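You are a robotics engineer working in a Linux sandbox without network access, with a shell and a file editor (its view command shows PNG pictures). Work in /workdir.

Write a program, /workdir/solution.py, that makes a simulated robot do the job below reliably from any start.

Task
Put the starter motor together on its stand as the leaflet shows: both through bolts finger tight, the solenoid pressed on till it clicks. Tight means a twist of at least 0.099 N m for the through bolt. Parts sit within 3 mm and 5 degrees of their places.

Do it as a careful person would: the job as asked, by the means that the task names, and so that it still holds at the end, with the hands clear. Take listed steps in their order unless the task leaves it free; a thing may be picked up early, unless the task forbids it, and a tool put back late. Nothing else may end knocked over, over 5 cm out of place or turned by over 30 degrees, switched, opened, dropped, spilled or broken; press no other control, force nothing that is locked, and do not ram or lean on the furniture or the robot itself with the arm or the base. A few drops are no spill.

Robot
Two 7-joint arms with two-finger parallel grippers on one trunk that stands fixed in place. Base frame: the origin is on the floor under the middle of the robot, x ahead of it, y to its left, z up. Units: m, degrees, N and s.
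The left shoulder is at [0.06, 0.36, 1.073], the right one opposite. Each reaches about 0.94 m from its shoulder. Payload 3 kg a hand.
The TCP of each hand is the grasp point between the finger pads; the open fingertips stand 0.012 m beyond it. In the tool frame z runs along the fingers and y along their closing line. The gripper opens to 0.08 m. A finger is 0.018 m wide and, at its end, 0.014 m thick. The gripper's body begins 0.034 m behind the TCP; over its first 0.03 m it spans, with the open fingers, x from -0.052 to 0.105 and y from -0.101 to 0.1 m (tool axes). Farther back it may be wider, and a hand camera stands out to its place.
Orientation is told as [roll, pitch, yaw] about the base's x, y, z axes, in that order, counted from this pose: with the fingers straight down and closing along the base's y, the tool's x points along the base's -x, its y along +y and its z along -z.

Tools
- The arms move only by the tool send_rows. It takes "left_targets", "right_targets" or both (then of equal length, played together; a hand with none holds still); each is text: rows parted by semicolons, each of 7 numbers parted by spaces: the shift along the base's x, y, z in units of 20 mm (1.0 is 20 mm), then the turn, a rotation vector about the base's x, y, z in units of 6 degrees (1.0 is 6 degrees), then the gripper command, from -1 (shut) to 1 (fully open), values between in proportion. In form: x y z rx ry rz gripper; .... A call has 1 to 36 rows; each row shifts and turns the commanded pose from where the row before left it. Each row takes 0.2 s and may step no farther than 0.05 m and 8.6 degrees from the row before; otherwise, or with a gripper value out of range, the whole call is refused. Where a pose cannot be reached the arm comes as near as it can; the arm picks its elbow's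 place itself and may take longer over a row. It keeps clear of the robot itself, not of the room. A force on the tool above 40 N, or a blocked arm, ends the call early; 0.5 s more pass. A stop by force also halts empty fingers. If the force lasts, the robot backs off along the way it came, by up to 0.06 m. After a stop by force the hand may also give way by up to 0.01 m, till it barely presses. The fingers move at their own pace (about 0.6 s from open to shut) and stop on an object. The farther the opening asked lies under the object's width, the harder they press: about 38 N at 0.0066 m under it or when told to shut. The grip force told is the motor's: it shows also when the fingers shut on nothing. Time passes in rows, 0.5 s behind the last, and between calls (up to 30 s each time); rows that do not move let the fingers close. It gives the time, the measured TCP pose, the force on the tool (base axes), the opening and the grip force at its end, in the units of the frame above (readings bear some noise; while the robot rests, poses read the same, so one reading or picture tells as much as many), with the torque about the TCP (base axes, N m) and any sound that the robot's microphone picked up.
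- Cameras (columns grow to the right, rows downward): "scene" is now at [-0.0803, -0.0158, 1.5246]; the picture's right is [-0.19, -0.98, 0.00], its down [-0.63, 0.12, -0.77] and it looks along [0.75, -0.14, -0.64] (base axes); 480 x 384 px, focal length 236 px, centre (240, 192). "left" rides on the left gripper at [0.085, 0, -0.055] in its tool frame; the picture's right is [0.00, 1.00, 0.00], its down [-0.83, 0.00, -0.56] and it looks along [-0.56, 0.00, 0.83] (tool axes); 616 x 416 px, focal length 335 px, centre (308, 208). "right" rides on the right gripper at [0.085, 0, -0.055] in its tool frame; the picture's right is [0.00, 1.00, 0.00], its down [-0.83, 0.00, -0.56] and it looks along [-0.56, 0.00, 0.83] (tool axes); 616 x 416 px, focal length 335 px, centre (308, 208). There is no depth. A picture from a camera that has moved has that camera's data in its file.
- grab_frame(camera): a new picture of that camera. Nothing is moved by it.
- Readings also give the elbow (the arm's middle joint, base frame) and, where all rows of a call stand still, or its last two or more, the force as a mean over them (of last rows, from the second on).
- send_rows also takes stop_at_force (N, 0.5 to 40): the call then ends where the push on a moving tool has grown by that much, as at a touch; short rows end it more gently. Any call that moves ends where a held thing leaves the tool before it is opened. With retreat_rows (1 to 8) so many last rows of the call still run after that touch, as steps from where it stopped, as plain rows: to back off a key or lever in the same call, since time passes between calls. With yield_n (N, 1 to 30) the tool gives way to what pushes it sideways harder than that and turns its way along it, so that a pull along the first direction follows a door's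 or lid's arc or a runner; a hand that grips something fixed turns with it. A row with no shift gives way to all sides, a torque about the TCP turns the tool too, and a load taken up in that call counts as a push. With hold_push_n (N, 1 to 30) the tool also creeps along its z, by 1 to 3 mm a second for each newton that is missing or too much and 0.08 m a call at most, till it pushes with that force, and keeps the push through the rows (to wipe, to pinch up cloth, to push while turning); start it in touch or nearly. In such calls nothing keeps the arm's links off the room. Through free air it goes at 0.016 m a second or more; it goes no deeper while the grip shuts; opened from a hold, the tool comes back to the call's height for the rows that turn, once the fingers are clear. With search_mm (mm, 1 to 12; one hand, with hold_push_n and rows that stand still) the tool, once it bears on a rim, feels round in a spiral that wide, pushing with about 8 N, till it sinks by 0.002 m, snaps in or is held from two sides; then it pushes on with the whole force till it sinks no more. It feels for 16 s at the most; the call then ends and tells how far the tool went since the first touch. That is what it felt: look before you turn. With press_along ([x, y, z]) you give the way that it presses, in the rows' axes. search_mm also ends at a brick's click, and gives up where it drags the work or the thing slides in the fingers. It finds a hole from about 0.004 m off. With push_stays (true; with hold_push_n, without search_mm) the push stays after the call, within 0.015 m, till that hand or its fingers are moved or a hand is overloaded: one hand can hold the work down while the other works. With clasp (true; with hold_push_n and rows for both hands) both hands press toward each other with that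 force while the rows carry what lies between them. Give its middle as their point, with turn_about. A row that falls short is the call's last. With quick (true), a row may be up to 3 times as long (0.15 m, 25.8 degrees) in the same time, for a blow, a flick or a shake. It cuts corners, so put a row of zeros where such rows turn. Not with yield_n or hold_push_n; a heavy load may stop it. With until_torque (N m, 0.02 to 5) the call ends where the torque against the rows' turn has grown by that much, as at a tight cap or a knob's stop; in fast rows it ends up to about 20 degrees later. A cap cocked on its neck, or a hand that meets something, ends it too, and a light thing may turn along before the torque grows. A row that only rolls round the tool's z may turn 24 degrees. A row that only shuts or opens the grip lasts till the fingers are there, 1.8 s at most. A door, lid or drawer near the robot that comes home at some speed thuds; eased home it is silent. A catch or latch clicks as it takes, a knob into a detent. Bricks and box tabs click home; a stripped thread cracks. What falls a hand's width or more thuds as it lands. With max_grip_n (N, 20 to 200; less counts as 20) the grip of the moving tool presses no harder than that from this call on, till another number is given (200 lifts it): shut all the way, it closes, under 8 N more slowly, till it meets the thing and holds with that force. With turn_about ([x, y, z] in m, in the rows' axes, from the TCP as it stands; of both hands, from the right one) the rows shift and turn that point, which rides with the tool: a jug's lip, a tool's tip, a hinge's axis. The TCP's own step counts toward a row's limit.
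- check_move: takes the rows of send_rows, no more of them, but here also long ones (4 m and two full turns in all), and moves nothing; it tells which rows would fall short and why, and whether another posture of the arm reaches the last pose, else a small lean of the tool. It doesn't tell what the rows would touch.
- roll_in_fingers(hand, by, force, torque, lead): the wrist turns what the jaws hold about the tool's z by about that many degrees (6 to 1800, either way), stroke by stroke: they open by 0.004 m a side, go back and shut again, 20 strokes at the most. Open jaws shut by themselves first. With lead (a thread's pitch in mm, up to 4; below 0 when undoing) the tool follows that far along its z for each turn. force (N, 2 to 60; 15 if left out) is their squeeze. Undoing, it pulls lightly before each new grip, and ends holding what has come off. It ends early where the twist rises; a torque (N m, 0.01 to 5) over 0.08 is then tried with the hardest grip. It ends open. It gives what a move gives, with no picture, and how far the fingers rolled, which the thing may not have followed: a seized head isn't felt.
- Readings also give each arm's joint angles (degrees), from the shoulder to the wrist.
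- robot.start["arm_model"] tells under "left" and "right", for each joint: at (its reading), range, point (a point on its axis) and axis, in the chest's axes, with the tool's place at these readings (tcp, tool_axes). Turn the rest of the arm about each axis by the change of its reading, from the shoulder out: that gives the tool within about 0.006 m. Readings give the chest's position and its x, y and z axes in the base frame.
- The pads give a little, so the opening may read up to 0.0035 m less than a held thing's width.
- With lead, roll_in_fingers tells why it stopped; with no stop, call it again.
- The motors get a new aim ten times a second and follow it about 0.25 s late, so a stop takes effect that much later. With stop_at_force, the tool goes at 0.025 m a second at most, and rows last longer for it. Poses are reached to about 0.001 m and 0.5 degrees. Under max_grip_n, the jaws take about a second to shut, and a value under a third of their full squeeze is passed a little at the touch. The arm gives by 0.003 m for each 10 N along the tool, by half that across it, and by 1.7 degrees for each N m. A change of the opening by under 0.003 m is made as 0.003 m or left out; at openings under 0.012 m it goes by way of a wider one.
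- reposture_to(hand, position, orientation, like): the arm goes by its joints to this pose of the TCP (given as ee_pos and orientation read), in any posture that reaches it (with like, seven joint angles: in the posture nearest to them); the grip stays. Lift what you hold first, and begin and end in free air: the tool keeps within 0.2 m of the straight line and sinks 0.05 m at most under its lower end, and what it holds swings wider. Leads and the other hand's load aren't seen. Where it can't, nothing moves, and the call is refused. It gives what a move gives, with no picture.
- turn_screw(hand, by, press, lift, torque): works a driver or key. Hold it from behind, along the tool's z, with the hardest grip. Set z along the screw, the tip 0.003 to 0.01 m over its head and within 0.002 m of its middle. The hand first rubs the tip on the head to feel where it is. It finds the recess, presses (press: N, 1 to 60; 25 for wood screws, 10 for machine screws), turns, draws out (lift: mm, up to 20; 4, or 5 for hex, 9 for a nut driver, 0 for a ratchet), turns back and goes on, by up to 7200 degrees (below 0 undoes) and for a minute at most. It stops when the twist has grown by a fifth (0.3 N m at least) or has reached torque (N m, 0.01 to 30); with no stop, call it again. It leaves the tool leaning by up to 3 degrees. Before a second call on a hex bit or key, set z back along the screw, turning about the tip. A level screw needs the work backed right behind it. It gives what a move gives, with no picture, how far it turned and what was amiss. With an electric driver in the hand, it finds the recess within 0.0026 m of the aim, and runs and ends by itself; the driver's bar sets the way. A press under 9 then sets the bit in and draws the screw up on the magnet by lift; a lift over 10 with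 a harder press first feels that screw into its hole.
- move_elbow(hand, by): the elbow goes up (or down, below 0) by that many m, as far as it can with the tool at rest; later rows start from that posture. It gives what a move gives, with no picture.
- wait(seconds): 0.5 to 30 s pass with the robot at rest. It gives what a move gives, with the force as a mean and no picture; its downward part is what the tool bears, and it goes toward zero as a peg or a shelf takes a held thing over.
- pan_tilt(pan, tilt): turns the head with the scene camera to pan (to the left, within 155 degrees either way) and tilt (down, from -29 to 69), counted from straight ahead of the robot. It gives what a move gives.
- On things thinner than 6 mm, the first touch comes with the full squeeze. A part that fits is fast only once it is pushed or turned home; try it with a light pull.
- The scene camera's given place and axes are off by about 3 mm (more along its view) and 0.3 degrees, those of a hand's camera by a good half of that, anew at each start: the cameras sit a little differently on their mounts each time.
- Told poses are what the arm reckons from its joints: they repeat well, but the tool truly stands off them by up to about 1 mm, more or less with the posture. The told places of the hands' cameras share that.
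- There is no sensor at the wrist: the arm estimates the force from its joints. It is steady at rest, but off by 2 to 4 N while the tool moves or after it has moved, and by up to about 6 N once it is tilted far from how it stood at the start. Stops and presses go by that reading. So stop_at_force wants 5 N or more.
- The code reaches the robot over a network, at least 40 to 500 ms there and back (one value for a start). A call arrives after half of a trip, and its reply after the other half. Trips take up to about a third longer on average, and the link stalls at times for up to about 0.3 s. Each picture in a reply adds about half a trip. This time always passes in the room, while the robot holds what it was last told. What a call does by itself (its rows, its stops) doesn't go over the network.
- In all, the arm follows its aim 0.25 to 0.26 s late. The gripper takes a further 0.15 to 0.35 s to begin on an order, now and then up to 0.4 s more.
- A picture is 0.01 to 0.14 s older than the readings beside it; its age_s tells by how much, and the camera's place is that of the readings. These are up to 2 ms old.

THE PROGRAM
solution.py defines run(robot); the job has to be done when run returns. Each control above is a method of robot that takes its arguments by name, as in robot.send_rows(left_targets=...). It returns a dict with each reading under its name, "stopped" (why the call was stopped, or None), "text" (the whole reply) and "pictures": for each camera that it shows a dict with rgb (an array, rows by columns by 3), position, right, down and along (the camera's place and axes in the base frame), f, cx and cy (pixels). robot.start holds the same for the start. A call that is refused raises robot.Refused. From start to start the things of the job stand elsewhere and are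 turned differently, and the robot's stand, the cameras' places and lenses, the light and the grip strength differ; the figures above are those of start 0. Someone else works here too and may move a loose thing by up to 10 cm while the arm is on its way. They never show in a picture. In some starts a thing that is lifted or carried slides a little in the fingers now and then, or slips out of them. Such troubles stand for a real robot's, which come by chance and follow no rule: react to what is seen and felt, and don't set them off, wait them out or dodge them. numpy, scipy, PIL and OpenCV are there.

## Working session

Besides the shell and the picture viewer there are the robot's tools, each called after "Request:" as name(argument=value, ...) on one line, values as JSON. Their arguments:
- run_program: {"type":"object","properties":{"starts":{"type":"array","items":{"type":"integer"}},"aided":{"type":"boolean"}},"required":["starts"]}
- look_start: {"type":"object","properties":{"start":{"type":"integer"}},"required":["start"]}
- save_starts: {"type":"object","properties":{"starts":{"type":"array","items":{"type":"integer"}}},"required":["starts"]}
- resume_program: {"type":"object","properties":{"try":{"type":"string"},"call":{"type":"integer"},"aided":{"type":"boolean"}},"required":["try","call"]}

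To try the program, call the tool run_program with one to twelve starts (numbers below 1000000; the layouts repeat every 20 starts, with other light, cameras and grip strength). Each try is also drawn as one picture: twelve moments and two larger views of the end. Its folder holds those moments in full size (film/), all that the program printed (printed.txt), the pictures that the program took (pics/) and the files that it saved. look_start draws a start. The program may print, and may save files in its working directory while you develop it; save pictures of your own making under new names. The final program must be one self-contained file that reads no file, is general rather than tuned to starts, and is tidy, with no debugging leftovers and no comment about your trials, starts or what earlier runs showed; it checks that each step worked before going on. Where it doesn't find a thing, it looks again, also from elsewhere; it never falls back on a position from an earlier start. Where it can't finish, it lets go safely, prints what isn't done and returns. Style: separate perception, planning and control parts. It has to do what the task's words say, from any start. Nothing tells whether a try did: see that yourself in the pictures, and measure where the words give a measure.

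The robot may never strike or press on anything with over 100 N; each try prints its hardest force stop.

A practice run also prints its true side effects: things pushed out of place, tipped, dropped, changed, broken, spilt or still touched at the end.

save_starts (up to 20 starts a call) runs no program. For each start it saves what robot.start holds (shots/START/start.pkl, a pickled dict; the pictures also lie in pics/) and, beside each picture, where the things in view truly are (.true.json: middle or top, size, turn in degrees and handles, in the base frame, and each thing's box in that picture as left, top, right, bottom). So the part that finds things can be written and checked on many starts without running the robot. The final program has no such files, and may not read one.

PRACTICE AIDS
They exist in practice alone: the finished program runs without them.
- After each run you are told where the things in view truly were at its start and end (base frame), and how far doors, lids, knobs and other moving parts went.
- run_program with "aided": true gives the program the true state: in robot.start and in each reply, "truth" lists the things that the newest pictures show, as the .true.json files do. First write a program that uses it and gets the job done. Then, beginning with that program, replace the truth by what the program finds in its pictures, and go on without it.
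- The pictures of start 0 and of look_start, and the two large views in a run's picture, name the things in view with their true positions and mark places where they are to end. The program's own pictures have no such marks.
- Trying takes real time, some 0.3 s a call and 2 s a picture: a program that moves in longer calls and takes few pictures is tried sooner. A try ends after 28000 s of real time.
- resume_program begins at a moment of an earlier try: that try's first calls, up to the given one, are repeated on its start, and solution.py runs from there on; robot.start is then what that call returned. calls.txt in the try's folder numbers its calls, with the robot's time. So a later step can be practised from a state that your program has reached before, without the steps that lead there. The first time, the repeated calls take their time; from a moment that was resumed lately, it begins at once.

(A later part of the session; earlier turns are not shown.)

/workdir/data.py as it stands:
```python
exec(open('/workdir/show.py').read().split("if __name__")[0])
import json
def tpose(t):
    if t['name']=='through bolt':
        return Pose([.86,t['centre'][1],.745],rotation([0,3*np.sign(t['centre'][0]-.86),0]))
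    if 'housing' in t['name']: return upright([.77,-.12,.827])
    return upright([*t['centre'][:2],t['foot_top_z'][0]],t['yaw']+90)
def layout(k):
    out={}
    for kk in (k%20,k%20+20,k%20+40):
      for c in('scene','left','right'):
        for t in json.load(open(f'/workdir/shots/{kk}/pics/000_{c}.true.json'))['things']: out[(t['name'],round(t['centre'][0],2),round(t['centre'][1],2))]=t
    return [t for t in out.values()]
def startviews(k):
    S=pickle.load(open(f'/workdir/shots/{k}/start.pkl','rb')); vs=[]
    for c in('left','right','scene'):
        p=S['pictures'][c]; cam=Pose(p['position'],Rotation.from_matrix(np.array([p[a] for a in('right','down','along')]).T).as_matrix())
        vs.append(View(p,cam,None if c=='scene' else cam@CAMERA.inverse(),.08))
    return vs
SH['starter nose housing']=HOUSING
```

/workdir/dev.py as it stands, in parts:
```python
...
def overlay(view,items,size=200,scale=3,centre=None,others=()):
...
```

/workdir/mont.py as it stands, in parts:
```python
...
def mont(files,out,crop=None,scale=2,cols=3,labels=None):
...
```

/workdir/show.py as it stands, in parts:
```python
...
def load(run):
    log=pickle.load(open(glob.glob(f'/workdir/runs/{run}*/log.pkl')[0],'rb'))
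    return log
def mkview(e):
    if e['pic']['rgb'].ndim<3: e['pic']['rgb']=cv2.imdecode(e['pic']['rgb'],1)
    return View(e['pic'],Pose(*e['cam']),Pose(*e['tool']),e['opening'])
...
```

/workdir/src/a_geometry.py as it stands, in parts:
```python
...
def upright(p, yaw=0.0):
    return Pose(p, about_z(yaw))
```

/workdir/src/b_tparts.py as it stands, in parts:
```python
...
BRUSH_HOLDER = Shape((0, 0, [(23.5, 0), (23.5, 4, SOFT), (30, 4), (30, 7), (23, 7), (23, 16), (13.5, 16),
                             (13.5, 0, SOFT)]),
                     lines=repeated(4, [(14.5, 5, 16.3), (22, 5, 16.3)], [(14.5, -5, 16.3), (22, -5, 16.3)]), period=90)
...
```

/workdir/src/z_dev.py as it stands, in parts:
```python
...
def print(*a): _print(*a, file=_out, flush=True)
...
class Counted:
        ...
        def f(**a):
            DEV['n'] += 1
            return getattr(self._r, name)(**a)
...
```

```bash
cd /workdir; for s in 3 8 14; do echo "## $s"; grep -E "brush holder" runs/022_start$s/out.txt | cut -c1-200; grep "base nose\|found nose" runs/022_start$s/out.txt | sed 's/.*sup/sup/' | tr '\n' ';'; echo; done
```

```text
## 3
  found brush holder (array([760.4,  29.4, 739.8]), -6.5, 0.91)
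===== brush holder 559.1
plan brush holder tilt 0 left pick [760.4  29.4 763.1] [ 0.35 -0.27 -0.9 ] swing -12 w 46.0 place [ 770.  -120.1  940.2] [ 0.38 -0.23 -0.9 ] swing 3 cost 78   real 685
  fit 76 yaw brush holder moved [0.  0.2 0.2] [ 0.   0.  -1.6] sup 0.80/846 at [760.4  29.6 740. ] yaw -8.1
  fit 77 hover brush holder moved [ 0.5 -0.3 -0.3] [ 0.  0. -0.] sup 0.73/613 at [760.9  29.3 739.7] yaw -8.1
  fit 78 held brush holder moved [-0.1 -0.2  0.2] [-0.  0. -0.] sup 0.66/704 at [ 769.5 -120.6  963.7] yaw -2.1
  fit 79 held brush holder moved [-0.  0.  0.] [ 0. -0.  0.] sup 0.67/706 at [ 770.7 -120.5  947.2] yaw 0.1
  TRUTH brush holder [0.77, -0.121, 0.926] [0.917, 0.934] yaw -88.0 tilt 0
  fit 80 seated colour 0.68 brush holder moved [ 0.2  0.1 -0.5] [ 0.1  0.1 -0.1] sup 0.65/601 at [ 770.6 -120.1  916.9] yaw -0.2
  TRUTH brush holder [0.77, -0.12, 0.925] [0.917, 0.933] yaw -88.0 tilt 0
  fit 82 yaw brush holder moved [-0.4  0.   0.8] [0.  0.  3.9] sup 0.77/992 at [ 770.2 -120.   917.7] yaw 3.6
brush holder: it is not turned as in the leaflet; trying again.
  TRUTH brush holder [0.77, -0.12, 0.925] [0.917, 0.933] yaw -88.0 tilt 0
===== brush holder 616.2
plan brush holder tilt 0 right pick [ 770.2 -120.   938.2] [-0.  0. -1.] swing 4 w 46.0 place [ 770.4 -120.2  937.9] [ 0.  0. -1.] swing 0 cost 75   real 751
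  fit 85 yaw brush holder moved [-0.4  0.1 -0.3] [ 0.   0.  -2.8] sup 0.72/989 at [ 769.8 -119.9  917.4] yaw 0.8
  fit 86 hover brush holder moved [ 0.2  0.2 -0.4] [ 0.  0. -0.] sup 0.78/521 at [ 770.  -119.7  917. ] yaw 0.8
  fit 87 held brush holder moved [0.3 0.4 0.1] [ 0.2  0.3 -0. ] sup 0.63/573 at [ 770.6 -119.9  963.1] yaw -3.1
  fit 88 held brush holder moved [-0. -0. -0.] [ 0.   0.1 -0. ] sup 0.63/572 at [ 769.8 -119.5  946.7] yaw -0.3
  TRUTH brush holder [0.77, -0.12, 0.925] [0.917, 0.933] yaw -89.0 tilt 0
  fit 89 seated colour 0.84 brush holder moved [ 0.   0.2 -0.7] [ 0.1 -0.1 -1. ] sup 0.80/522 at [ 769.8 -119.6  916.4] yaw -1.1
  TRUTH brush holder [0.77, -0.12, 0.925] [0.917, 0.933] yaw -89.0 tilt 0
  fit 91 yaw brush holder moved [-0.5 -0.2  1.1] [0. 0. 2.] sup 0.77/992 at [ 769.4 -119.8  917.5] yaw 0.9
  fit 96 base brush holder moved [ 0.2 -0.1 -0.8] [0.  0.  0.1] sup 0.76/236 at [ 769.5 -119.9  916.7] yaw 1.0
  found nose housing (array([ 769.6, -120.2,  827. ]), -0.0, 0.73);sup 0.85/1214 at [ 769.8 -120.2  826.7] yaw -0.0;sup 0.86/1105 at [ 769.9 -120.2  826.8] yaw -0.1;sup 0.86/1116 at [ 769.9 -120.5  827. ] yaw -0.1;sup 0.80/832 at [ 769.9 -119.7  827.6] yaw 0.5;sup 0.84/447 at [ 769.6 -119.2  827.2] yaw 0.6;
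## 8
  found brush holder (array([772.3,  76.4, 739.3]), 26.5, 0.88)
===== brush holder 737.2
plan brush holder tilt 0 right pick [772.3  76.4 762.3] [ 0.32  0.19 -0.93] swing -1 w 46.0 place [ 770.1 -118.3  939.9] [ 0.37  0.02 -0.93] swing -15 cost 68   real 872
  fit 123 yaw brush holder moved [-0.4 -0.6  0.3] [-0.  -0.   0.9] sup 0.64/982 at [771.9  75.8 739.6] yaw 27.3
  fit 124 hover brush holder moved [-0.1 -0.5  0.3] [ 0. -0. -0.] sup 0.67/578 at [771.7  75.3 739.9] yaw 27.3
  fit 125 held brush holder moved [ 0.7  0.3 -0.1] [ 0.2  0.3 -0. ] sup 0.62/636 at [ 770.7 -118.1  962.4] yaw 0.7
  fit 126 held brush holder moved [0. 0. 0.] [ 0.1 -0.1  0. ] sup 0.63/635 at [ 770.2 -118.   946.6] yaw -0.2
  fit 127 held brush holder moved [-0.  0.  0.] [0. 0. 0.] sup 0.64/636 at [ 771.2 -118.2  946.5] yaw -0.2
  TRUTH brush holder [0.77, -0.118, 0.926] [0.917, 0.934] yaw -89.0 tilt 0
  fit 128 seated colour 0.71 brush holder moved [-0.3 -1.4  0.2] [ 0.2  0.3 -0. ] sup 0.57/570 at [ 770.6 -119.8  917.1] yaw -0.1
  TRUTH brush holder [0.77, -0.12, 0.925] [0.917, 0.933] yaw -88.0 tilt 0
  fit 130 yaw brush holder moved [-0.4  0.1  0.2] [0.  0.  3.1] sup 0.67/993 at [ 770.2 -119.7  917.2] yaw 3.0
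brush holder: it is not turned as in the leaflet; trying again.
  TRUTH brush holder [0.77, -0.12, 0.925] [0.917, 0.933] yaw -88.0 tilt 0
===== brush holder 781.8
plan brush holder tilt 0 right pick [ 770.2 -119.7  937.7] [-0.  0. -1.] swing 4 w 46.0 place [ 770.9 -118.4  937.4] [ 0.  0. -1.] swing 1 cost 76   real 928
  fit 133 yaw brush holder moved [-0.   0.3  0.1] [ 0.  0. -0.] sup 0.65/993 at [ 770.2 -119.4  917.4] yaw 3.0
  fit 134 hover brush holder moved [-0.1  0.  -0.2] [-0.  0.  0.] sup 0.75/526 at [ 770.1 -119.4  917.2] yaw 3.0
  fit 135 held brush holder moved [ 0.7  0.1 -0.3] [ 0.1 -0.1 -0. ] sup 0.53/569 at [ 771.7 -118.4  963. ] yaw -0.3
  fit 136 held brush holder moved [-0.1 -0.1  0. ] [ 0.1 -0.  -0. ] sup 0.51/570 at [ 770.8 -118.   946.3] yaw -0.2
  TRUTH brush holder [0.771, -0.119, 0.925] [0.917, 0.933] yaw -92.0 tilt 0
  fit 137 seated colour 0.85 brush holder moved [ 0.1 -0.1  0.3] [0.  0.1 0.2] sup 0.71/525 at [ 770.7 -118.3  917.1] yaw 0.1
  TRUTH brush holder [0.771, -0.119, 0.925] [0.917, 0.933] yaw -92.0 tilt 0
  fit 139 yaw brush holder moved [-0.3  0.1  0.3] [ 0.   0.  -0.4] sup 0.68/995 at [ 770.4 -118.2  917.4] yaw -0.2
  fit 144 base brush holder moved [ 0.3 -0.1 -0.7] [-0.   0.   0.3] sup 0.64/232 at [ 770.7 -118.3  916.7] yaw 0.1
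  found nose housing (array([ 769.6, -119.2,  826.6]), -0.1, 0.67);sup 0.77/1289 at [ 769.8 -119.6  827.2] yaw -0.1;sup 0.77/1091 at [ 770.2 -119.4  827.7] yaw -0.1;sup 0.77/1105 at [ 770.2 -119.1  827. ] yaw -0.1;sup 0.70/865 at [ 769.9 -119.7  827.6] yaw 0.2;sup 0.76/480 at [ 769.9 -119.3  827.4] yaw 0.2;
## 14
  found brush holder (array([674.2,  25.2, 740.1]), 26.9, 0.77)
===== brush holder 430.1
plan brush holder tilt 0 right pick [674.2  25.2 760.6] [-0. -0. -1.] swing 28 w 46.0 place [ 770.  -120.3  937.8] [ 0.  0. -1.] swing 14 cost 52   real 535
  fit 68 yaw brush holder moved [-0.   0.8  0.5] [-0.   0.   3.3] sup 0.78/985 at [674.2  26.  740.6] yaw 30.2
  fit 69 hover brush holder moved [ 0.   0.1 -0.3] [ 0.  0. -0.] sup 0.75/522 at [674.3  26.1 740.3] yaw 30.2
  fit 70 held brush holder moved [0.  0.5 0.2] [ 0.2 -0.9  0. ] sup 0.45/578 at [ 771.1 -120.2  963.2] yaw 3.0
  fit 71 held brush holder moved [-0.1 -0.1  0.1] [ 0.1 -0.1  0. ] sup 0.44/578 at [ 770.6 -119.4  947.6] yaw -0.0
  TRUTH brush holder [0.771, -0.12, 0.925] [0.917, 0.933] yaw -91.0 tilt 0
  fit 72 seated colour 0.84 brush holder moved [ 0.1 -0.   0.2] [-0.2 -0.   0.6] sup 0.67/520 at [ 770.7 -119.9  917.6] yaw 0.3
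  TRUTH brush holder [0.771, -0.12, 0.925] [0.917, 0.933] yaw -91.0 tilt 0
  fit 74 yaw brush holder moved [ 0.2 -0.   0. ] [0.  0.  0.5] sup 0.63/982 at [ 770.9 -120.   917.6] yaw 0.8
  fit 79 base brush holder moved [-0.2  0.2 -0. ] [ 0.   0.  -0.1] sup 0.56/208 at [ 770.6 -119.8  917.6] yaw 0.8
  found nose housing (array([ 769. , -120.5,  827.6]), -0.2, 0.67);sup 0.77/1200 at [ 770.  -119.8  827.5] yaw -0.1;sup 0.77/1085 at [ 769.9 -119.7  827.6] yaw -0.2;sup 0.70/862 at [ 770.5 -120.5  827.4] yaw 0.0;sup 0.69/549 at [ 770.2 -120.2  827.1] yaw 0.1;
```

```bash
cd /workdir; python3 - <<'EOF'
import pickle
for s in (8,14,3):
    log=pickle.load(open(f'runs/022_start{s}/log.pkl','rb')); last=None
    for i,e in enumerate(log):
        T={t['name']:t for t in e['truth'] if abs(t['centre'][0]-.77)<.01 and abs(t['centre'][1]+.12)<.01}
        cur={n:(T[n]['yaw'],T[n]['tilt']) for n in('planet carrier','gear cover','field yoke','brush holder','end cover') if n in T}
        if 'brush holder' in cur and cur!=last: print(s,i,e['call'],[f['tag']+' '+f['name'] for f in e['fits']][:1],cur); last=cur
EOF
grep -vE "^glide|slid\?|check" runs/022_start8/out.txt | cut -c1-200 | sed -n '/===== end cover/,$p' | head -60
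```

```text
8 125 408 ['held brush holder'] {'planet carrier': (-89.0, 0), 'gear cover': (-100.0, 0), 'field yoke': (-99.0, 0), 'brush holder': (-88.0, 0)}
8 126 410 ['held brush holder'] {'planet carrier': (-89.0, 0), 'gear cover': (-100.0, 0), 'field yoke': (-99.0, 0), 'brush holder': (-89.0, 0)}
8 128 416 ['seated colour 0.71 brush holder'] {'planet carrier': (-89.0, 0), 'gear cover': (-100.0, 0), 'field yoke': (-99.0, 0), 'brush holder': (-88.0, 0)}
8 135 436 ['held brush holder'] {'planet carrier': (-89.0, 0), 'gear cover': (-100.0, 0), 'field yoke': (-99.0, 0), 'brush holder': (-92.0, 0)}
8 144 462 ['held end cover'] {'planet carrier': (-89.0, 0), 'gear cover': (-100.0, 0), 'field yoke': (-99.0, 0), 'brush holder': (-92.0, 0), 'end cover': (-91.0, 0)}
8 145 464 ['held end cover'] {'planet carrier': (-89.0, 0), 'gear cover': (-100.0, 0), 'field yoke': (-99.0, 0), 'brush holder': (-92.0, 0), 'end cover': (-90.0, 0)}
8 146 466 ['held end cover'] {'planet carrier': (-89.0, 0), 'gear cover': (-100.0, 0), 'field yoke': (-99.0, 0), 'brush holder': (-92.0, 0), 'end cover': (-90.0, 1)}
8 147 470 ['seated colour 0.92 end cover'] {'planet carrier': (-89.0, 0), 'gear cover': (-100.0, 0), 'field yoke': (-99.0, 0), 'brush holder': (-92.0, 0), 'end cover': (-90.0, 0)}
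8 155 494 ['seated colour 0.95 through bolt'] {'planet carrier': (-89.0, 0), 'gear cover': (-100.0, 0), 'field yoke': (-99.0, 0), 'brush holder': (-85.0, 0), 'end cover': (-85.0, 0)}
8 165 523 ['seated colour 0.96 through bolt'] {'planet carrier': (-89.0, 0), 'gear cover': (-100.0, 0), 'field yoke': (-99.0, 0), 'brush holder': (-85.0, 0), 'end cover': (-91.0, 0)}
14 70 243 ['held brush holder'] {'planet carrier': (-91.0, 0), 'gear cover': (-88.0, 0), 'field yoke': (-62.0, 0), 'brush holder': (-88.0, 0)}
14 71 245 ['held brush holder'] {'planet carrier': (-91.0, 0), 'gear cover': (-88.0, 0), 'field yoke': (-62.0, 0), 'brush holder': (-91.0, 1)}
14 72 249 ['seated colour 0.84 brush holder'] {'planet carrier': (-91.0, 0), 'gear cover': (-88.0, 0), 'field yoke': (-62.0, 0), 'brush holder': (-91.0, 0)}
14 79 269 ['held end cover'] {'planet carrier': (-91.0, 0), 'gear cover': (-88.0, 0), 'field yoke': (-62.0, 0), 'brush holder': (-91.0, 0), 'end cover': (-90.0, 0)}
14 80 271 ['held end cover'] {'planet carrier': (-91.0, 0), 'gear cover': (-88.0, 0), 'field yoke': (-62.0, 0), 'brush holder': (-91.0, 0), 'end cover': (-90.0, 1)}
14 81 275 ['seated colour 0.93 end cover'] {'planet carrier': (-91.0, 0), 'gear cover': (-88.0, 0), 'field yoke': (-62.0, 0), 'brush holder': (-91.0, 0), 'end cover': (-90.0, 0)}
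14 88 297 ['seated colour 0.96 through bolt'] {'planet carrier': (-91.0, 0), 'gear cover': (-88.0, 0), 'field yoke': (-62.0, 0), 'brush holder': (-92.0, 0), 'end cover': (-91.0, 0)}
14 95 319 ['seated colour 0.99 through bolt'] {'planet carrier': (-95.0, 0), 'gear cover': (-91.0, 0), 'field yoke': (-64.0, 0), 'brush holder': (-94.0, 0), 'end cover': (-90.0, 0)}
3 78 284 ['held brush holder'] {'planet carrier': (-89.0, 0), 'gear cover': (-102.0, 0), 'field yoke': (-82.0, 0), 'brush holder': (-90.0, 0)}
3 79 286 ['held brush holder'] {'planet carrier': (-89.0, 0), 'gear cover': (-102.0, 0), 'field yoke': (-82.0, 0), 'brush holder': (-88.0, 0)}
3 87 312 ['held brush holder'] {'planet carrier': (-89.0, 0), 'gear cover': (-102.0, 0), 'field yoke': (-82.0, 0), 'brush holder': (-92.0, 0)}
3 88 314 ['held brush holder'] {'planet carrier': (-89.0, 0), 'gear cover': (-102.0, 0), 'field yoke': (-82.0, 0), 'brush holder': (-89.0, 1)}
3 89 318 ['seated colour 0.84 brush holder'] {'planet carrier': (-89.0, 0), 'gear cover': (-102.0, 0), 'field yoke': (-82.0, 0), 'brush holder': (-89.0, 0)}
3 96 338 ['held end cover'] {'planet carrier': (-89.0, 0), 'gear cover': (-102.0, 0), 'field yoke': (-82.0, 0), 'brush holder': (-89.0, 0), 'end cover': (-90.0, 0)}
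3 107 370 ['seated colour 0.95 through bolt'] {'planet carrier': (-89.0, 0), 'gear cover': (-102.0, 0), 'field yoke': (-82.0, 0), 'brush holder': (-90.0, 0), 'end cover': (-89.0, 0)}
3 115 392 ['held through bolt'] {'planet carrier': (-89.0, 0), 'gear cover': (-102.0, 0), 'field yoke': (-82.0, 0), 'brush holder': (-90.0, 0), 'end cover': (-90.0, 0)}
3 119 402 ['seated colour 0.98 through bolt'] {'planet carrier': (-86.0, 0), 'gear cover': (-101.0, 0), 'field yoke': (-81.0, 0), 'brush holder': (-90.0, 0), 'end cover': (-89.0, 0)}
===== end cover 821.5
plan end cover tilt 0 right pick [ 738.8 -444.4  773.4] [ 0. -0. -1.] swing 15 w 22.0 place [ 770.4 -118.2  957.9] [ 0.  0. -1.] swing -16 cost 16   real 984
  fit 142 yaw end cover moved [ 0.7 -0.2 -1.1] [ 0.  -0.  -0.1] sup 0.76/1034 at [ 739.4 -444.7  738.7] yaw 4.5
  fit 143 hover end cover moved [-0.3 -0.2  0.5] [ 0. -0.  0.] sup 0.81/607 at [ 739.1 -444.8  739.2] yaw 4.5
grip [ 0.4 -0.2 -0.6] 22.0 0.0208 42.7 [1.  1.3 1.6]
  fit 144 held end cover moved [ 0.  -0.2 -0. ] [-0.1  0.2  0. ] sup 0.58/666 at [ 770.2 -118.7  969.4] yaw -0.6
  fit 144 base brush holder moved [ 0.3 -0.1 -0.7] [-0.   0.   0.3] sup 0.64/232 at [ 770.7 -118.3  916.7] yaw 0.1
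  fit 145 held end cover moved [-0.2 -0.   0.1] [-0.   0.1  0. ] sup 0.58/668 at [ 770.2 -118.9  945.7] yaw -0.1
  fit 146 held end cover moved [-0.1 -0.   0.1] [0.  0.1 0. ] sup 0.58/670 at [ 770.2 -118.7  945.5] yaw -0.0
down True [-0.2 -0.4  0.5] [-0.6  0.6  1. ] 0.0208
  TRUTH end cover [0.771, -0.119, 0.94] [0.924, 0.955] yaw -90.0 tilt 0
  fit 147 seated colour 0.92 end cover moved [-0.  -0.4 -0.1] [ 0.   0.2 -0. ] sup 0.76/609 at [ 770.6 -118.7  923.5] yaw -0.1
  TRUTH end cover [0.771, -0.119, 0.939] [0.924, 0.954] yaw -90.0 tilt 0
  fit 149 yaw end cover moved [ 0.1  0.2 -0.2] [ 0.   0.  -0.1] sup 0.69/1169 at [ 770.7 -118.5  923.3] yaw -0.2
SNAP at call 474 real 1041
===== through bolt 867.9
plan through bolt tilt 3 right pick [ 853.2 -359.8  883.7] [ 0.06  0.   -1.  ] swing -0 w 13.0 place [ 729.7 -118.4  968.3] [ 0.  0. -1.] swing -20 cost 16   real 1043
  fit 151 hover through bolt moved [0.2 0.1 0.2] [ 0.6  0.  -5.2] sup 0.65/133 at [ 861.7 -358.9  745.1] yaw -0.2
grip [-0.5 -0.4  0.3] 13.0 0.0122 42.4 [-0.2  0.2 -0.7]
  fit 152 held through bolt moved [-1.6 -0.6  1.1] [-0.1  0.3 -0.3] sup 0.81/143 at [ 728.8 -118.1  968.4] yaw -0.1
  fit 152 base end cover moved [-0.3  0.3  0.5] [-0.   0.  -0.1] sup 0.75/290 at [ 770.4 -118.3  923.8] yaw -0.3
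  fit 153 held through bolt moved [ 0.4  0.  -0.7] [0.1 0.3 0.1] sup 0.83/144 at [ 730.6 -117.8  951.6] yaw -0.0
  fit 154 held through bolt moved [-0.1  0.   0.1] [-0.  -0.1  0.3] sup 0.84/144 at [ 729.6 -117.8  951.6] yaw 0.3
down False [-0.4 -1.   0.5] [-2.9 -1.6 -0.8] 0.0122
  TRUTH through bolt [0.729, -0.119, 0.898] [0.83, 0.965] yaw -90.0 tilt 0
  fit 155 seated colour 0.95 through bolt moved [-0.2 -2.   3.6] [-0.3 -0.  -0.4] sup 0.67/117 at [ 729.3 -120.9  831.4] yaw -0.5
  fit 156 seated colour 0.95 through bolt moved [ 0.7 -1.8  2.4] [-0.2 -0.  -0.3] sup 0.60/283 at [ 730.1 -120.3  830.2] yaw -0.4
  TRUTH through bolt [0.729, -0.124, 0.898] [0.83, 0.967] yaw -151.0 tilt 3
===== through bolt 915.2
plan through bolt tilt 2 right pick [ 866.6 -415.1  885.2] [ 0.17 -0.02 -0.99] swing -4 w 13.0 place [ 811.4 -118.5  970.4] [ 0.2   0.05 -0.98] swing -3 cost 23   real 1105
  fit 160 hover through bolt moved [-0.2  0.3  0.1] [0.3 0.3 1.7] sup 0.73/155 at [ 859.9 -414.   744.8] yaw -1.3
grip [-0.1  0.1  0.3] 13.0 0.0122 43.0 [-0.9  0.   0.1]
  fit 161 held through bolt moved [ 1.   0.2 -0.6] [-0.4  0.9 -1.4] sup 0.86/174 at [ 812.  -118.3  967.3] yaw 13.2
  fit 161 base end cover moved [-0.3  0.1  0.1] [-0.   0.  -0.4] sup 0.54/181 at [ 770.1 -118.2  923.9] yaw -0.7
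  fit 162 held through bolt moved [-0.5 -0.1  0.4] [ 0.1 -0.2 -0.4] sup 0.87/175 at [ 810.8 -117.7  952.8] yaw 12.9
  fit 163 held through bolt moved [-0.2 -0.1  0.2] [ 0.  -0.2  0.3] sup 0.87/176 at [ 811.9 -118.3  952. ] yaw 13.6
  fit 164 held through bolt moved [-0.3 -0.1  0.2] [ 0.  -0.1 -0. ] sup 0.88/176 at [ 811.6 -118.3  952.2] yaw 13.6
down False [-0.  -0.1  1.5] [ 0.   0.8 -0.1] 0.0122
  TRUTH through bolt [0.729, -0.123, 0.898] [0.83, 0.967] yaw -151.0 tilt 5
  TRUTH through bolt [0.812, -0.119, 0.899] [0.831, 0.966] yaw -76.0 tilt 0
  fit 165 seated colour 0.96 through bolt moved [ 0.  -0.3  0.2] [0.1 0.  1.8] sup 0.73/117 at [ 811.1 -118.9  828.1] yaw 15.0
  TRUTH through bolt [0.729, -0.122, 0.898] [0.83, 0.967] yaw -152.0 tilt 5
  TRUTH through bolt [0.811, -0.119, 0.896] [0.828, 0.963] yaw -75.0 tilt 0
SNAP at call 523 real 1163
SNAP at call 523 real 1163
===== solenoid plunger 955.0
plan solenoid plunger tilt 0 right pick [ 861.5 -304.4  791.6] [ 0.58  0.33 -0.74] swing 26 w 20.0 place [ 770.1 -177.1  856.9] [ 0.09  0.66 -0.74] swing 68 cost 97   real 1164
  fit 167 hover solenoid plunger moved [-0.4  0.2  0.3] [ 0.4 -0.   0. ] sup 0.61/195 at [ 861.1 -304.1  744.9] yaw 0.0
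grip [-0.  -0.3  0.3] 20.0 0.0192 42.8 [-1.4 -0.2  0. ]
  fit 168 held solenoid plunger moved [ 0.1 -0.9  0.7] [-0.8 -0.  -0. ] sup 0.66/181 at [ 769.7 -178.1  855.2] yaw 52.3
  fit 168 base nose housing moved [-0.3 -0.6  0.6] [-0.   0.1  0.3] sup 0.70/865 at [ 769.9 -119.7  827.6] yaw 0.2
  fit 169 held solenoid plunger moved [-0.   0.1  0. ] [-0.1 -0.  -0. ] sup 0.64/181 at [ 769.9 -177.4  836.5] yaw 52.4
down True [0.6 0.2 0.4] [ 0.1  1.1 -2. ] 0.0192
  TRUTH solenoid plunger [0.771, -0.178, 0.835] [0.81, 0.86] yaw -38.0 tilt 0
  fit 170 seated colour 0.79 solenoid plunger moved [ 0.5 -0.3 -0.1] [-0.6  0.2 -0. ] sup 0.70/163 at [ 770.6 -178.2  810.4] yaw 52.3
  TRUTH solenoid plunger [0.771, -0.178, 0.835] [0.81, 0.86] yaw -38.0 tilt 0
SNAP at call 541 real 1203
===== solenoid 984.5
plan solenoid tilt 0 right pick [ 599.7 -253.6  796.5] [ 0.09  0.66 -0.74] swing 71 w 42.0 place [ 770.1 -177.7  883.5] [ 0.16  0.65 -0.74] swing 62 cost 100   real 1205
  fit 173 yaw solenoid moved [ 0.2 -0.3 -0.7] [ 0.   0.  -1.3] sup 0.66/758 at [ 599.9 -253.9  738.8] yaw 5.3
```

```bash
cd /workdir; sed -n '/fit 152 held/,/fit 160/p' runs/022_start8/out.txt | cut -c1-200; sed -n '486,500p' runs/022_start8/calls.txt | cut -c1-260; python3 - <<'EOF'
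import pickle
log=pickle.load(open('runs/022_start8/log.pkl','rb'))
for i in range(152,167):
    print(i,log[i]['call'],(log[i]['tool'][0]*1e3).round(1),[(t['name'][:4],t['centre'],t['foot_top_z'],t['yaw'],t['tilt']) for t in log[i]['truth'] if t['name'] in('through bolt','end cover') and abs(t['centre'][1]+.12)<.03 and t['centre'][0]<.8])
EOF
python3 show.py 022_start8 154,155,156,157,158,165 1.3 400 -n
```

```text
  fit 152 held through bolt moved [-1.6 -0.6  1.1] [-0.1  0.3 -0.3] sup 0.81/143 at [ 728.8 -118.1  968.4] yaw -0.1
  fit 152 base end cover moved [-0.3  0.3  0.5] [-0.   0.  -0.1] sup 0.75/290 at [ 770.4 -118.3  923.8] yaw -0.3
glide right [0.5 0.4 0.3] [-0.2 -0.2  0. ] 
   slid? 0.83 0.83 [ 0.3  0.  -0.3] [0.  0.1 0. ]
  fit 153 held through bolt moved [ 0.4  0.  -0.7] [0.1 0.3 0.1] sup 0.83/144 at [ 730.6 -117.8  951.6] yaw -0.0
glide right [ 0.4  0.4 -0.3] [-0.1  0.1  0.1] 
   slid? 0.84 0.83 [ 0.5  0.  -0.4] [-0.   0.1 -0. ]
  fit 154 held through bolt moved [-0.1  0.   0.1] [-0.  -0.1  0.3] sup 0.84/144 at [ 729.6 -117.8  951.6] yaw 0.3
down False [-0.4 -1.   0.5] [-2.9 -1.6 -0.8] 0.0122
  TRUTH through bolt [0.729, -0.119, 0.898] [0.83, 0.965] yaw -90.0 tilt 0
glide right [0.7 0.3 1.2] [0.  0.  0.1] 
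  fit 155 seated colour 0.95 through bolt moved [-0.2 -2.   3.6] [-0.3 -0.  -0.4] sup 0.67/117 at [ 729.3 -120.9  831.4] yaw -0.5
glide right [-0.5 -0.2  0.5] [0. 0. 0.] 
glide right [-0.2 -0.1  0.6] [-0.1 -0.1 -0.1] 
glide right [-0.  -0.4  0.7] [ 0.1 -0.2 -0.3] 
glide right [0.3 0.6 0.3] [ 0.2 -0.2  0.1] 
  fit 156 seated colour 0.95 through bolt moved [ 0.7 -1.8  2.4] [-0.2 -0.  -0.3] sup 0.60/283 at [ 730.1 -120.3  830.2] yaw -0.4
  TRUTH through bolt [0.729, -0.124, 0.898] [0.83, 0.967] yaw -151.0 tilt 3
===== through bolt 915.2
   check right every row is in reach
plan through bolt tilt 2 right pick [ 866.6 -415.1  885.2] [ 0.17 -0.02 -0.99] swing -4 w 13.0 place [ 811.4 -118.5  970.4] [ 0.2   0.05 -0.98] swing -3 cost 23   real 1105
glide right [0.2 0.3 0.3] [ 0.2  0.1 -0.1] 
glide right [ 0.2  0.1 -0.1] [-0.3  0.2 -0.2] 
  fit 160 hover through bolt moved [-0.2  0.3  0.1] [0.3 0.3 1.7] sup 0.73/155 at [ 859.9 -414.   744.8] yaw -1.3
486 890.4 s grab_frame
487 892.5 s send_rows
488 892.5 s grab_frame
489 894.4 s send_rows
490 894.5 s grab_frame
491 901.8 s send_rows
492 903.0 s send_rows
493 904.8 s send_rows
494 904.8 s grab_frame
495 905.8 s send_rows
496 909.0 s send_rows
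497 909.0 s grab_frame
498 912.1 s send_rows
499 912.1 s grab_frame
500 915.2 s send_rows
152 486 [ 729.9 -118.4 1106.6] [('end ', [0.771, -0.119, 0.939], [0.924, 0.954], -90.0, 0), ('thro', [0.73, -0.119, 1.035], [0.967, 1.102], -90.0, 1)]
153 488 [ 730.7 -117.7 1090.5] [('end ', [0.771, -0.119, 0.939], [0.924, 0.954], -90.0, 0), ('thro', [0.731, -0.118, 1.019], [0.951, 1.086], -90.0, 0)]
154 490 [ 729.7 -117.7 1090.4] [('end ', [0.771, -0.119, 0.939], [0.924, 0.954], -90.0, 0), ('thro', [0.73, -0.118, 1.018], [0.951, 1.086], -90.0, 0)]
155 494 [ 730.1 -117.9 1019.8] [('end ', [0.77, -0.119, 0.939], [0.924, 0.954], -85.0, 0), ('thro', [0.729, -0.124, 0.898], [0.83, 0.967], -151.0, 3)]
156 497 [ 720.7 -113.2 1053.4] [('end ', [0.77, -0.119, 0.939], [0.924, 0.954], -85.0, 0), ('thro', [0.729, -0.124, 0.898], [0.83, 0.967], -151.0, 3)]
157 499 [ 719.9 -121.8 1053.6] [('end ', [0.77, -0.119, 0.939], [0.924, 0.954], -85.0, 0), ('thro', [0.729, -0.124, 0.898], [0.83, 0.967], -151.0, 3)]
158 501 [ 726.5 -127.3 1053.3] [('end ', [0.77, -0.119, 0.939], [0.924, 0.954], -85.0, 0), ('thro', [0.729, -0.124, 0.898], [0.83, 0.967], -151.0, 3)]
159 504 [ 630.2 -266.5  980.5] [('end ', [0.77, -0.119, 0.939], [0.924, 0.954], -85.0, 0), ('thro', [0.729, -0.124, 0.898], [0.83, 0.967], -151.0, 3)]
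160 506 [ 868.7 -415.1  934.8] [('end ', [0.77, -0.119, 0.939], [0.924, 0.954], -85.0, 0), ('thro', [0.729, -0.124, 0.898], [0.83, 0.967], -151.0, 3)]
161 513 [ 812.4 -118.1 1108.9] [('end ', [0.77, -0.119, 0.939], [0.924, 0.954], -85.0, 0), ('thro', [0.729, -0.124, 0.898], [0.83, 0.967], -151.0, 3)]
162 515 [ 809.2 -119.  1093.9] [('end ', [0.77, -0.119, 0.939], [0.924, 0.954], -85.0, 0), ('thro', [0.729, -0.124, 0.898], [0.83, 0.967], -151.0, 3)]
163 517 [ 810.3 -119.5 1092.9] [('end ', [0.77, -0.119, 0.939], [0.924, 0.954], -85.0, 0), ('thro', [0.729, -0.124, 0.898], [0.83, 0.967], -151.0, 3)]
164 519 [ 810.3 -119.5 1092.9] [('end ', [0.77, -0.119, 0.939], [0.924, 0.954], -85.0, 0), ('thro', [0.729, -0.124, 0.898], [0.83, 0.967], -151.0, 3)]
165 523 [ 810.5 -118.8 1022.2] [('end ', [0.77, -0.119, 0.939], [0.924, 0.954], -91.0, 0), ('thro', [0.729, -0.122, 0.898], [0.83, 0.967], -152.0, 5)]
166 526 [ 629.6 -211.6  980.4] [('end ', [0.77, -0.119, 0.939], [0.924, 0.954], -91.0, 0), ('thro', [0.729, -0.122, 0.898], [0.83, 0.967], -152.0, 5)]
```

View /workdir/v/a.png

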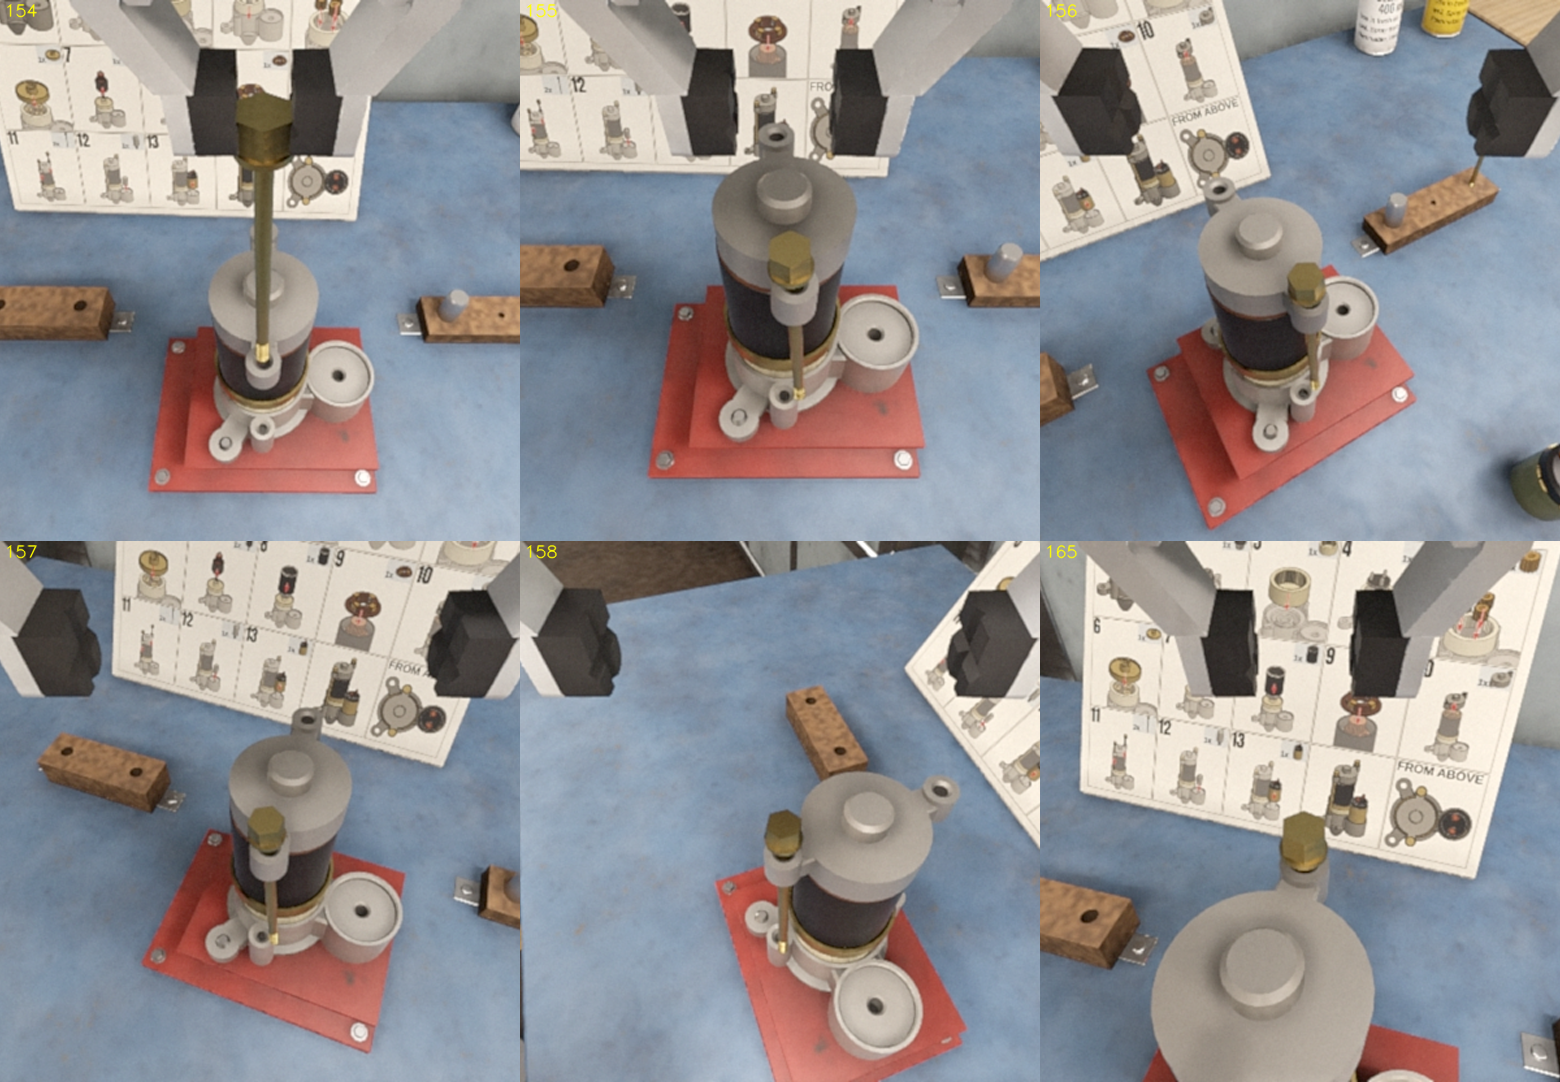

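```bash
cd /workdir; python3 - <<'EOF'
import pickle,glob,os
for d in sorted(glob.glob('runs/0[12]*')):
    if d.split('/')[1][:3] not in ('017','018','020','022') or not os.path.exists(d+'/log.pkl'): continue
    log=pickle.load(open(d+'/log.pkl','rb')); seq={0:[],1:[]}
    for i,e in enumerate(log):
        for t in e['truth']:
            if t['name']=='through bolt' and abs(t['centre'][1]+.12)<.03 and t['foot_top_z'][0]<.84:
                k=int(t['centre'][0]>.77); s=(round(t['foot_top_z'][0]*1e3),t['tilt'])
                if not seq[k] or seq[k][-1]!=s: seq[k].append(s)
    dn=[l.split()[6:8] for l in open(d+'/out.txt') if 'TRUTH through' in l][:1]
    print(d[5:],seq,dn)
EOF
sed -n '/def sight_thread/,/^def measure_resting/p' src/c_perception.py
```

```text
017_start2 {0: [(828, 0), (826, 0), (823, 0), (822, 0)], 1: [(828, 0), (826, 0), (823, 0), (822, 0)]} [['[0.829,', '0.964]']]
017_start3 {0: [], 1: []} []
017_start4 {0: [(828, 1), (826, 0), (823, 0), (822, 0)], 1: [(828, 0), (826, 0), (823, 0), (822, 0)]} [['[0.828,', '0.963]']]
018_start10 {0: [(830, 3), (828, 0)], 1: [(828, 1), (828, 0)]} [['[0.83,', '0.965]']]
018_start11 {0: [(828, 0)], 1: [(828, 0)]} [['[0.83,', '0.965]']]
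018_start12 {0: [], 1: []} []
018_start13 {0: [], 1: []} []
018_start14 {0: [(828, 0)], 1: [(828, 0)]} [['[0.828,', '0.963]']]
018_start3 {0: [], 1: []} []
018_start5 {0: [(828, 1)], 1: [(828, 0)]} [['[0.83,', '0.965]']]
018_start6 {0: [(828, 0)], 1: [(828, 0)]} [['[0.831,', '0.966]']]
018_start8 {0: [(828, 0)], 1: [(828, 0)]} [['[0.829,', '0.965]']]
018_start9 {0: [], 1: []} []
020_start21 {0: [], 1: []} []
020_start27 {0: [], 1: []} []
020_start35 {0: [], 1: []} []
020_start36 {0: [], 1: []} []
020_start37 {0: [], 1: []} []
020_start38 {0: [], 1: []} []
022_start10 {0: [], 1: []} []
022_start14 {0: [(828, 0)], 1: [(828, 0)]} [['[0.83,', '0.966]']]
022_start3 {0: [(828, 0)], 1: [(830, 4), (828, 0)]} [['[0.832,', '0.967]']]
022_start8 {0: [(830, 3), (830, 5)], 1: [(828, 0)]} [['[0.83,', '0.965]']]
def sight_thread(pose, view):
    """Tips a bolt toward or away from the camera till its bright thread begins where the picture shows it."""
    head = pose.apply(UP * BOLT_HEAD)
    side = unit(np.cross(pose.R[:, 2], head - view.camera.p))
    angles = np.arange(-14.0, 14.0, 0.1)
    heights = BOLT_THREAD + MM * np.array([-2.2, -1.2, 1.2, 2.2, 6.0, 12.0, 20.0, 30.0])
    facing = pose.apply(UP * heights[:, None]) + 2.5 * MM * np.cross(pose.R[:, 2], side) - head
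    points = head + np.stack([facing @ rotation(side * angle).T for angle in angles])
    tones = sum(sample(view.tone, view.project(points + side * offset * MM)) for offset in (-1, 0, 1))[..., :2].mean(-1) / 3
    step = tones[:, :2].mean(1) - tones[:, 2:4].mean(1) - np.abs(np.diff(tones[:, 2:])).sum(1)
    best = np.argmax(step - 0.003 * angles ** 2)
    if step[best] < 0.5:
        return None
    return pose.turned(rotation(side * angles[best]), head)


def measure_bolt(pose, view, others=()):
    """Fits a bolt whose head lies about where `pose` puts it."""
    head = UP * BOLT_HEAD
    sight = unit((pose.apply(head) - view.camera.p) * [1, 1, 0])
    axes = np.stack([sight, np.cross(UP, sight), UP], -1)
    swings = [pose.turned(rotation(sight * angle), pose.apply(head)) for angle in np.arange(-6, 6.1, 0.25)]
    pose = max(swings, key=lambda option: slide_shape(BOLT, option, [view], np.zeros((1, 3)), others)[0])
    fit = refine(BOLT, pose, [view], (1.0, 1.0, 0.6, 2.0, 0.01, 3.0), others, axes, pivot=head)
    pose = sight_thread(fit.pose, view)
    if pose is None:
        return fit
    return refine(BOLT, pose, [view], (0.3, 0.3, 0.3, 0.3, 0.1, 1.0), others, axes, pivot=head, spans=(1.5, 1.5))


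def measure_resting(shape, pose, views, reach, others=(), slack=(3.0, 3.0, 0.5, 0.0, 0.0, 5.0), any_yaw=False):
```

```bash
cd /workdir; cat > t14.py <<'EOF'
exec(open('data.py').read())
ims=[];lab=[]
for d,ids in (('022_start3',(75,76,81,82)),('022_start14',(67,68))):
    log=pickle.load(open('runs/'+d+'/log.pkl','rb'))
    for i in ids:
        f=[f for e in log[i:i+2] for f in e['fits'] if f['tag']=='yaw'][0]; t=[t for t in log[i]['truth'] if t['name']=='brush holder'][0]
        v=mkview(log[i]); P=upright(f['pose'][0],t['yaw']+90)
        ims.append(overlay(v,[(BRUSH_HOLDER,P)],170,3.1)); lab.append('%s %d'%(d[2:],i))
mont(ims,'v/a.png',None,1,3,lab)
EOF
python3 t14.py
```

```text
(no output)
```

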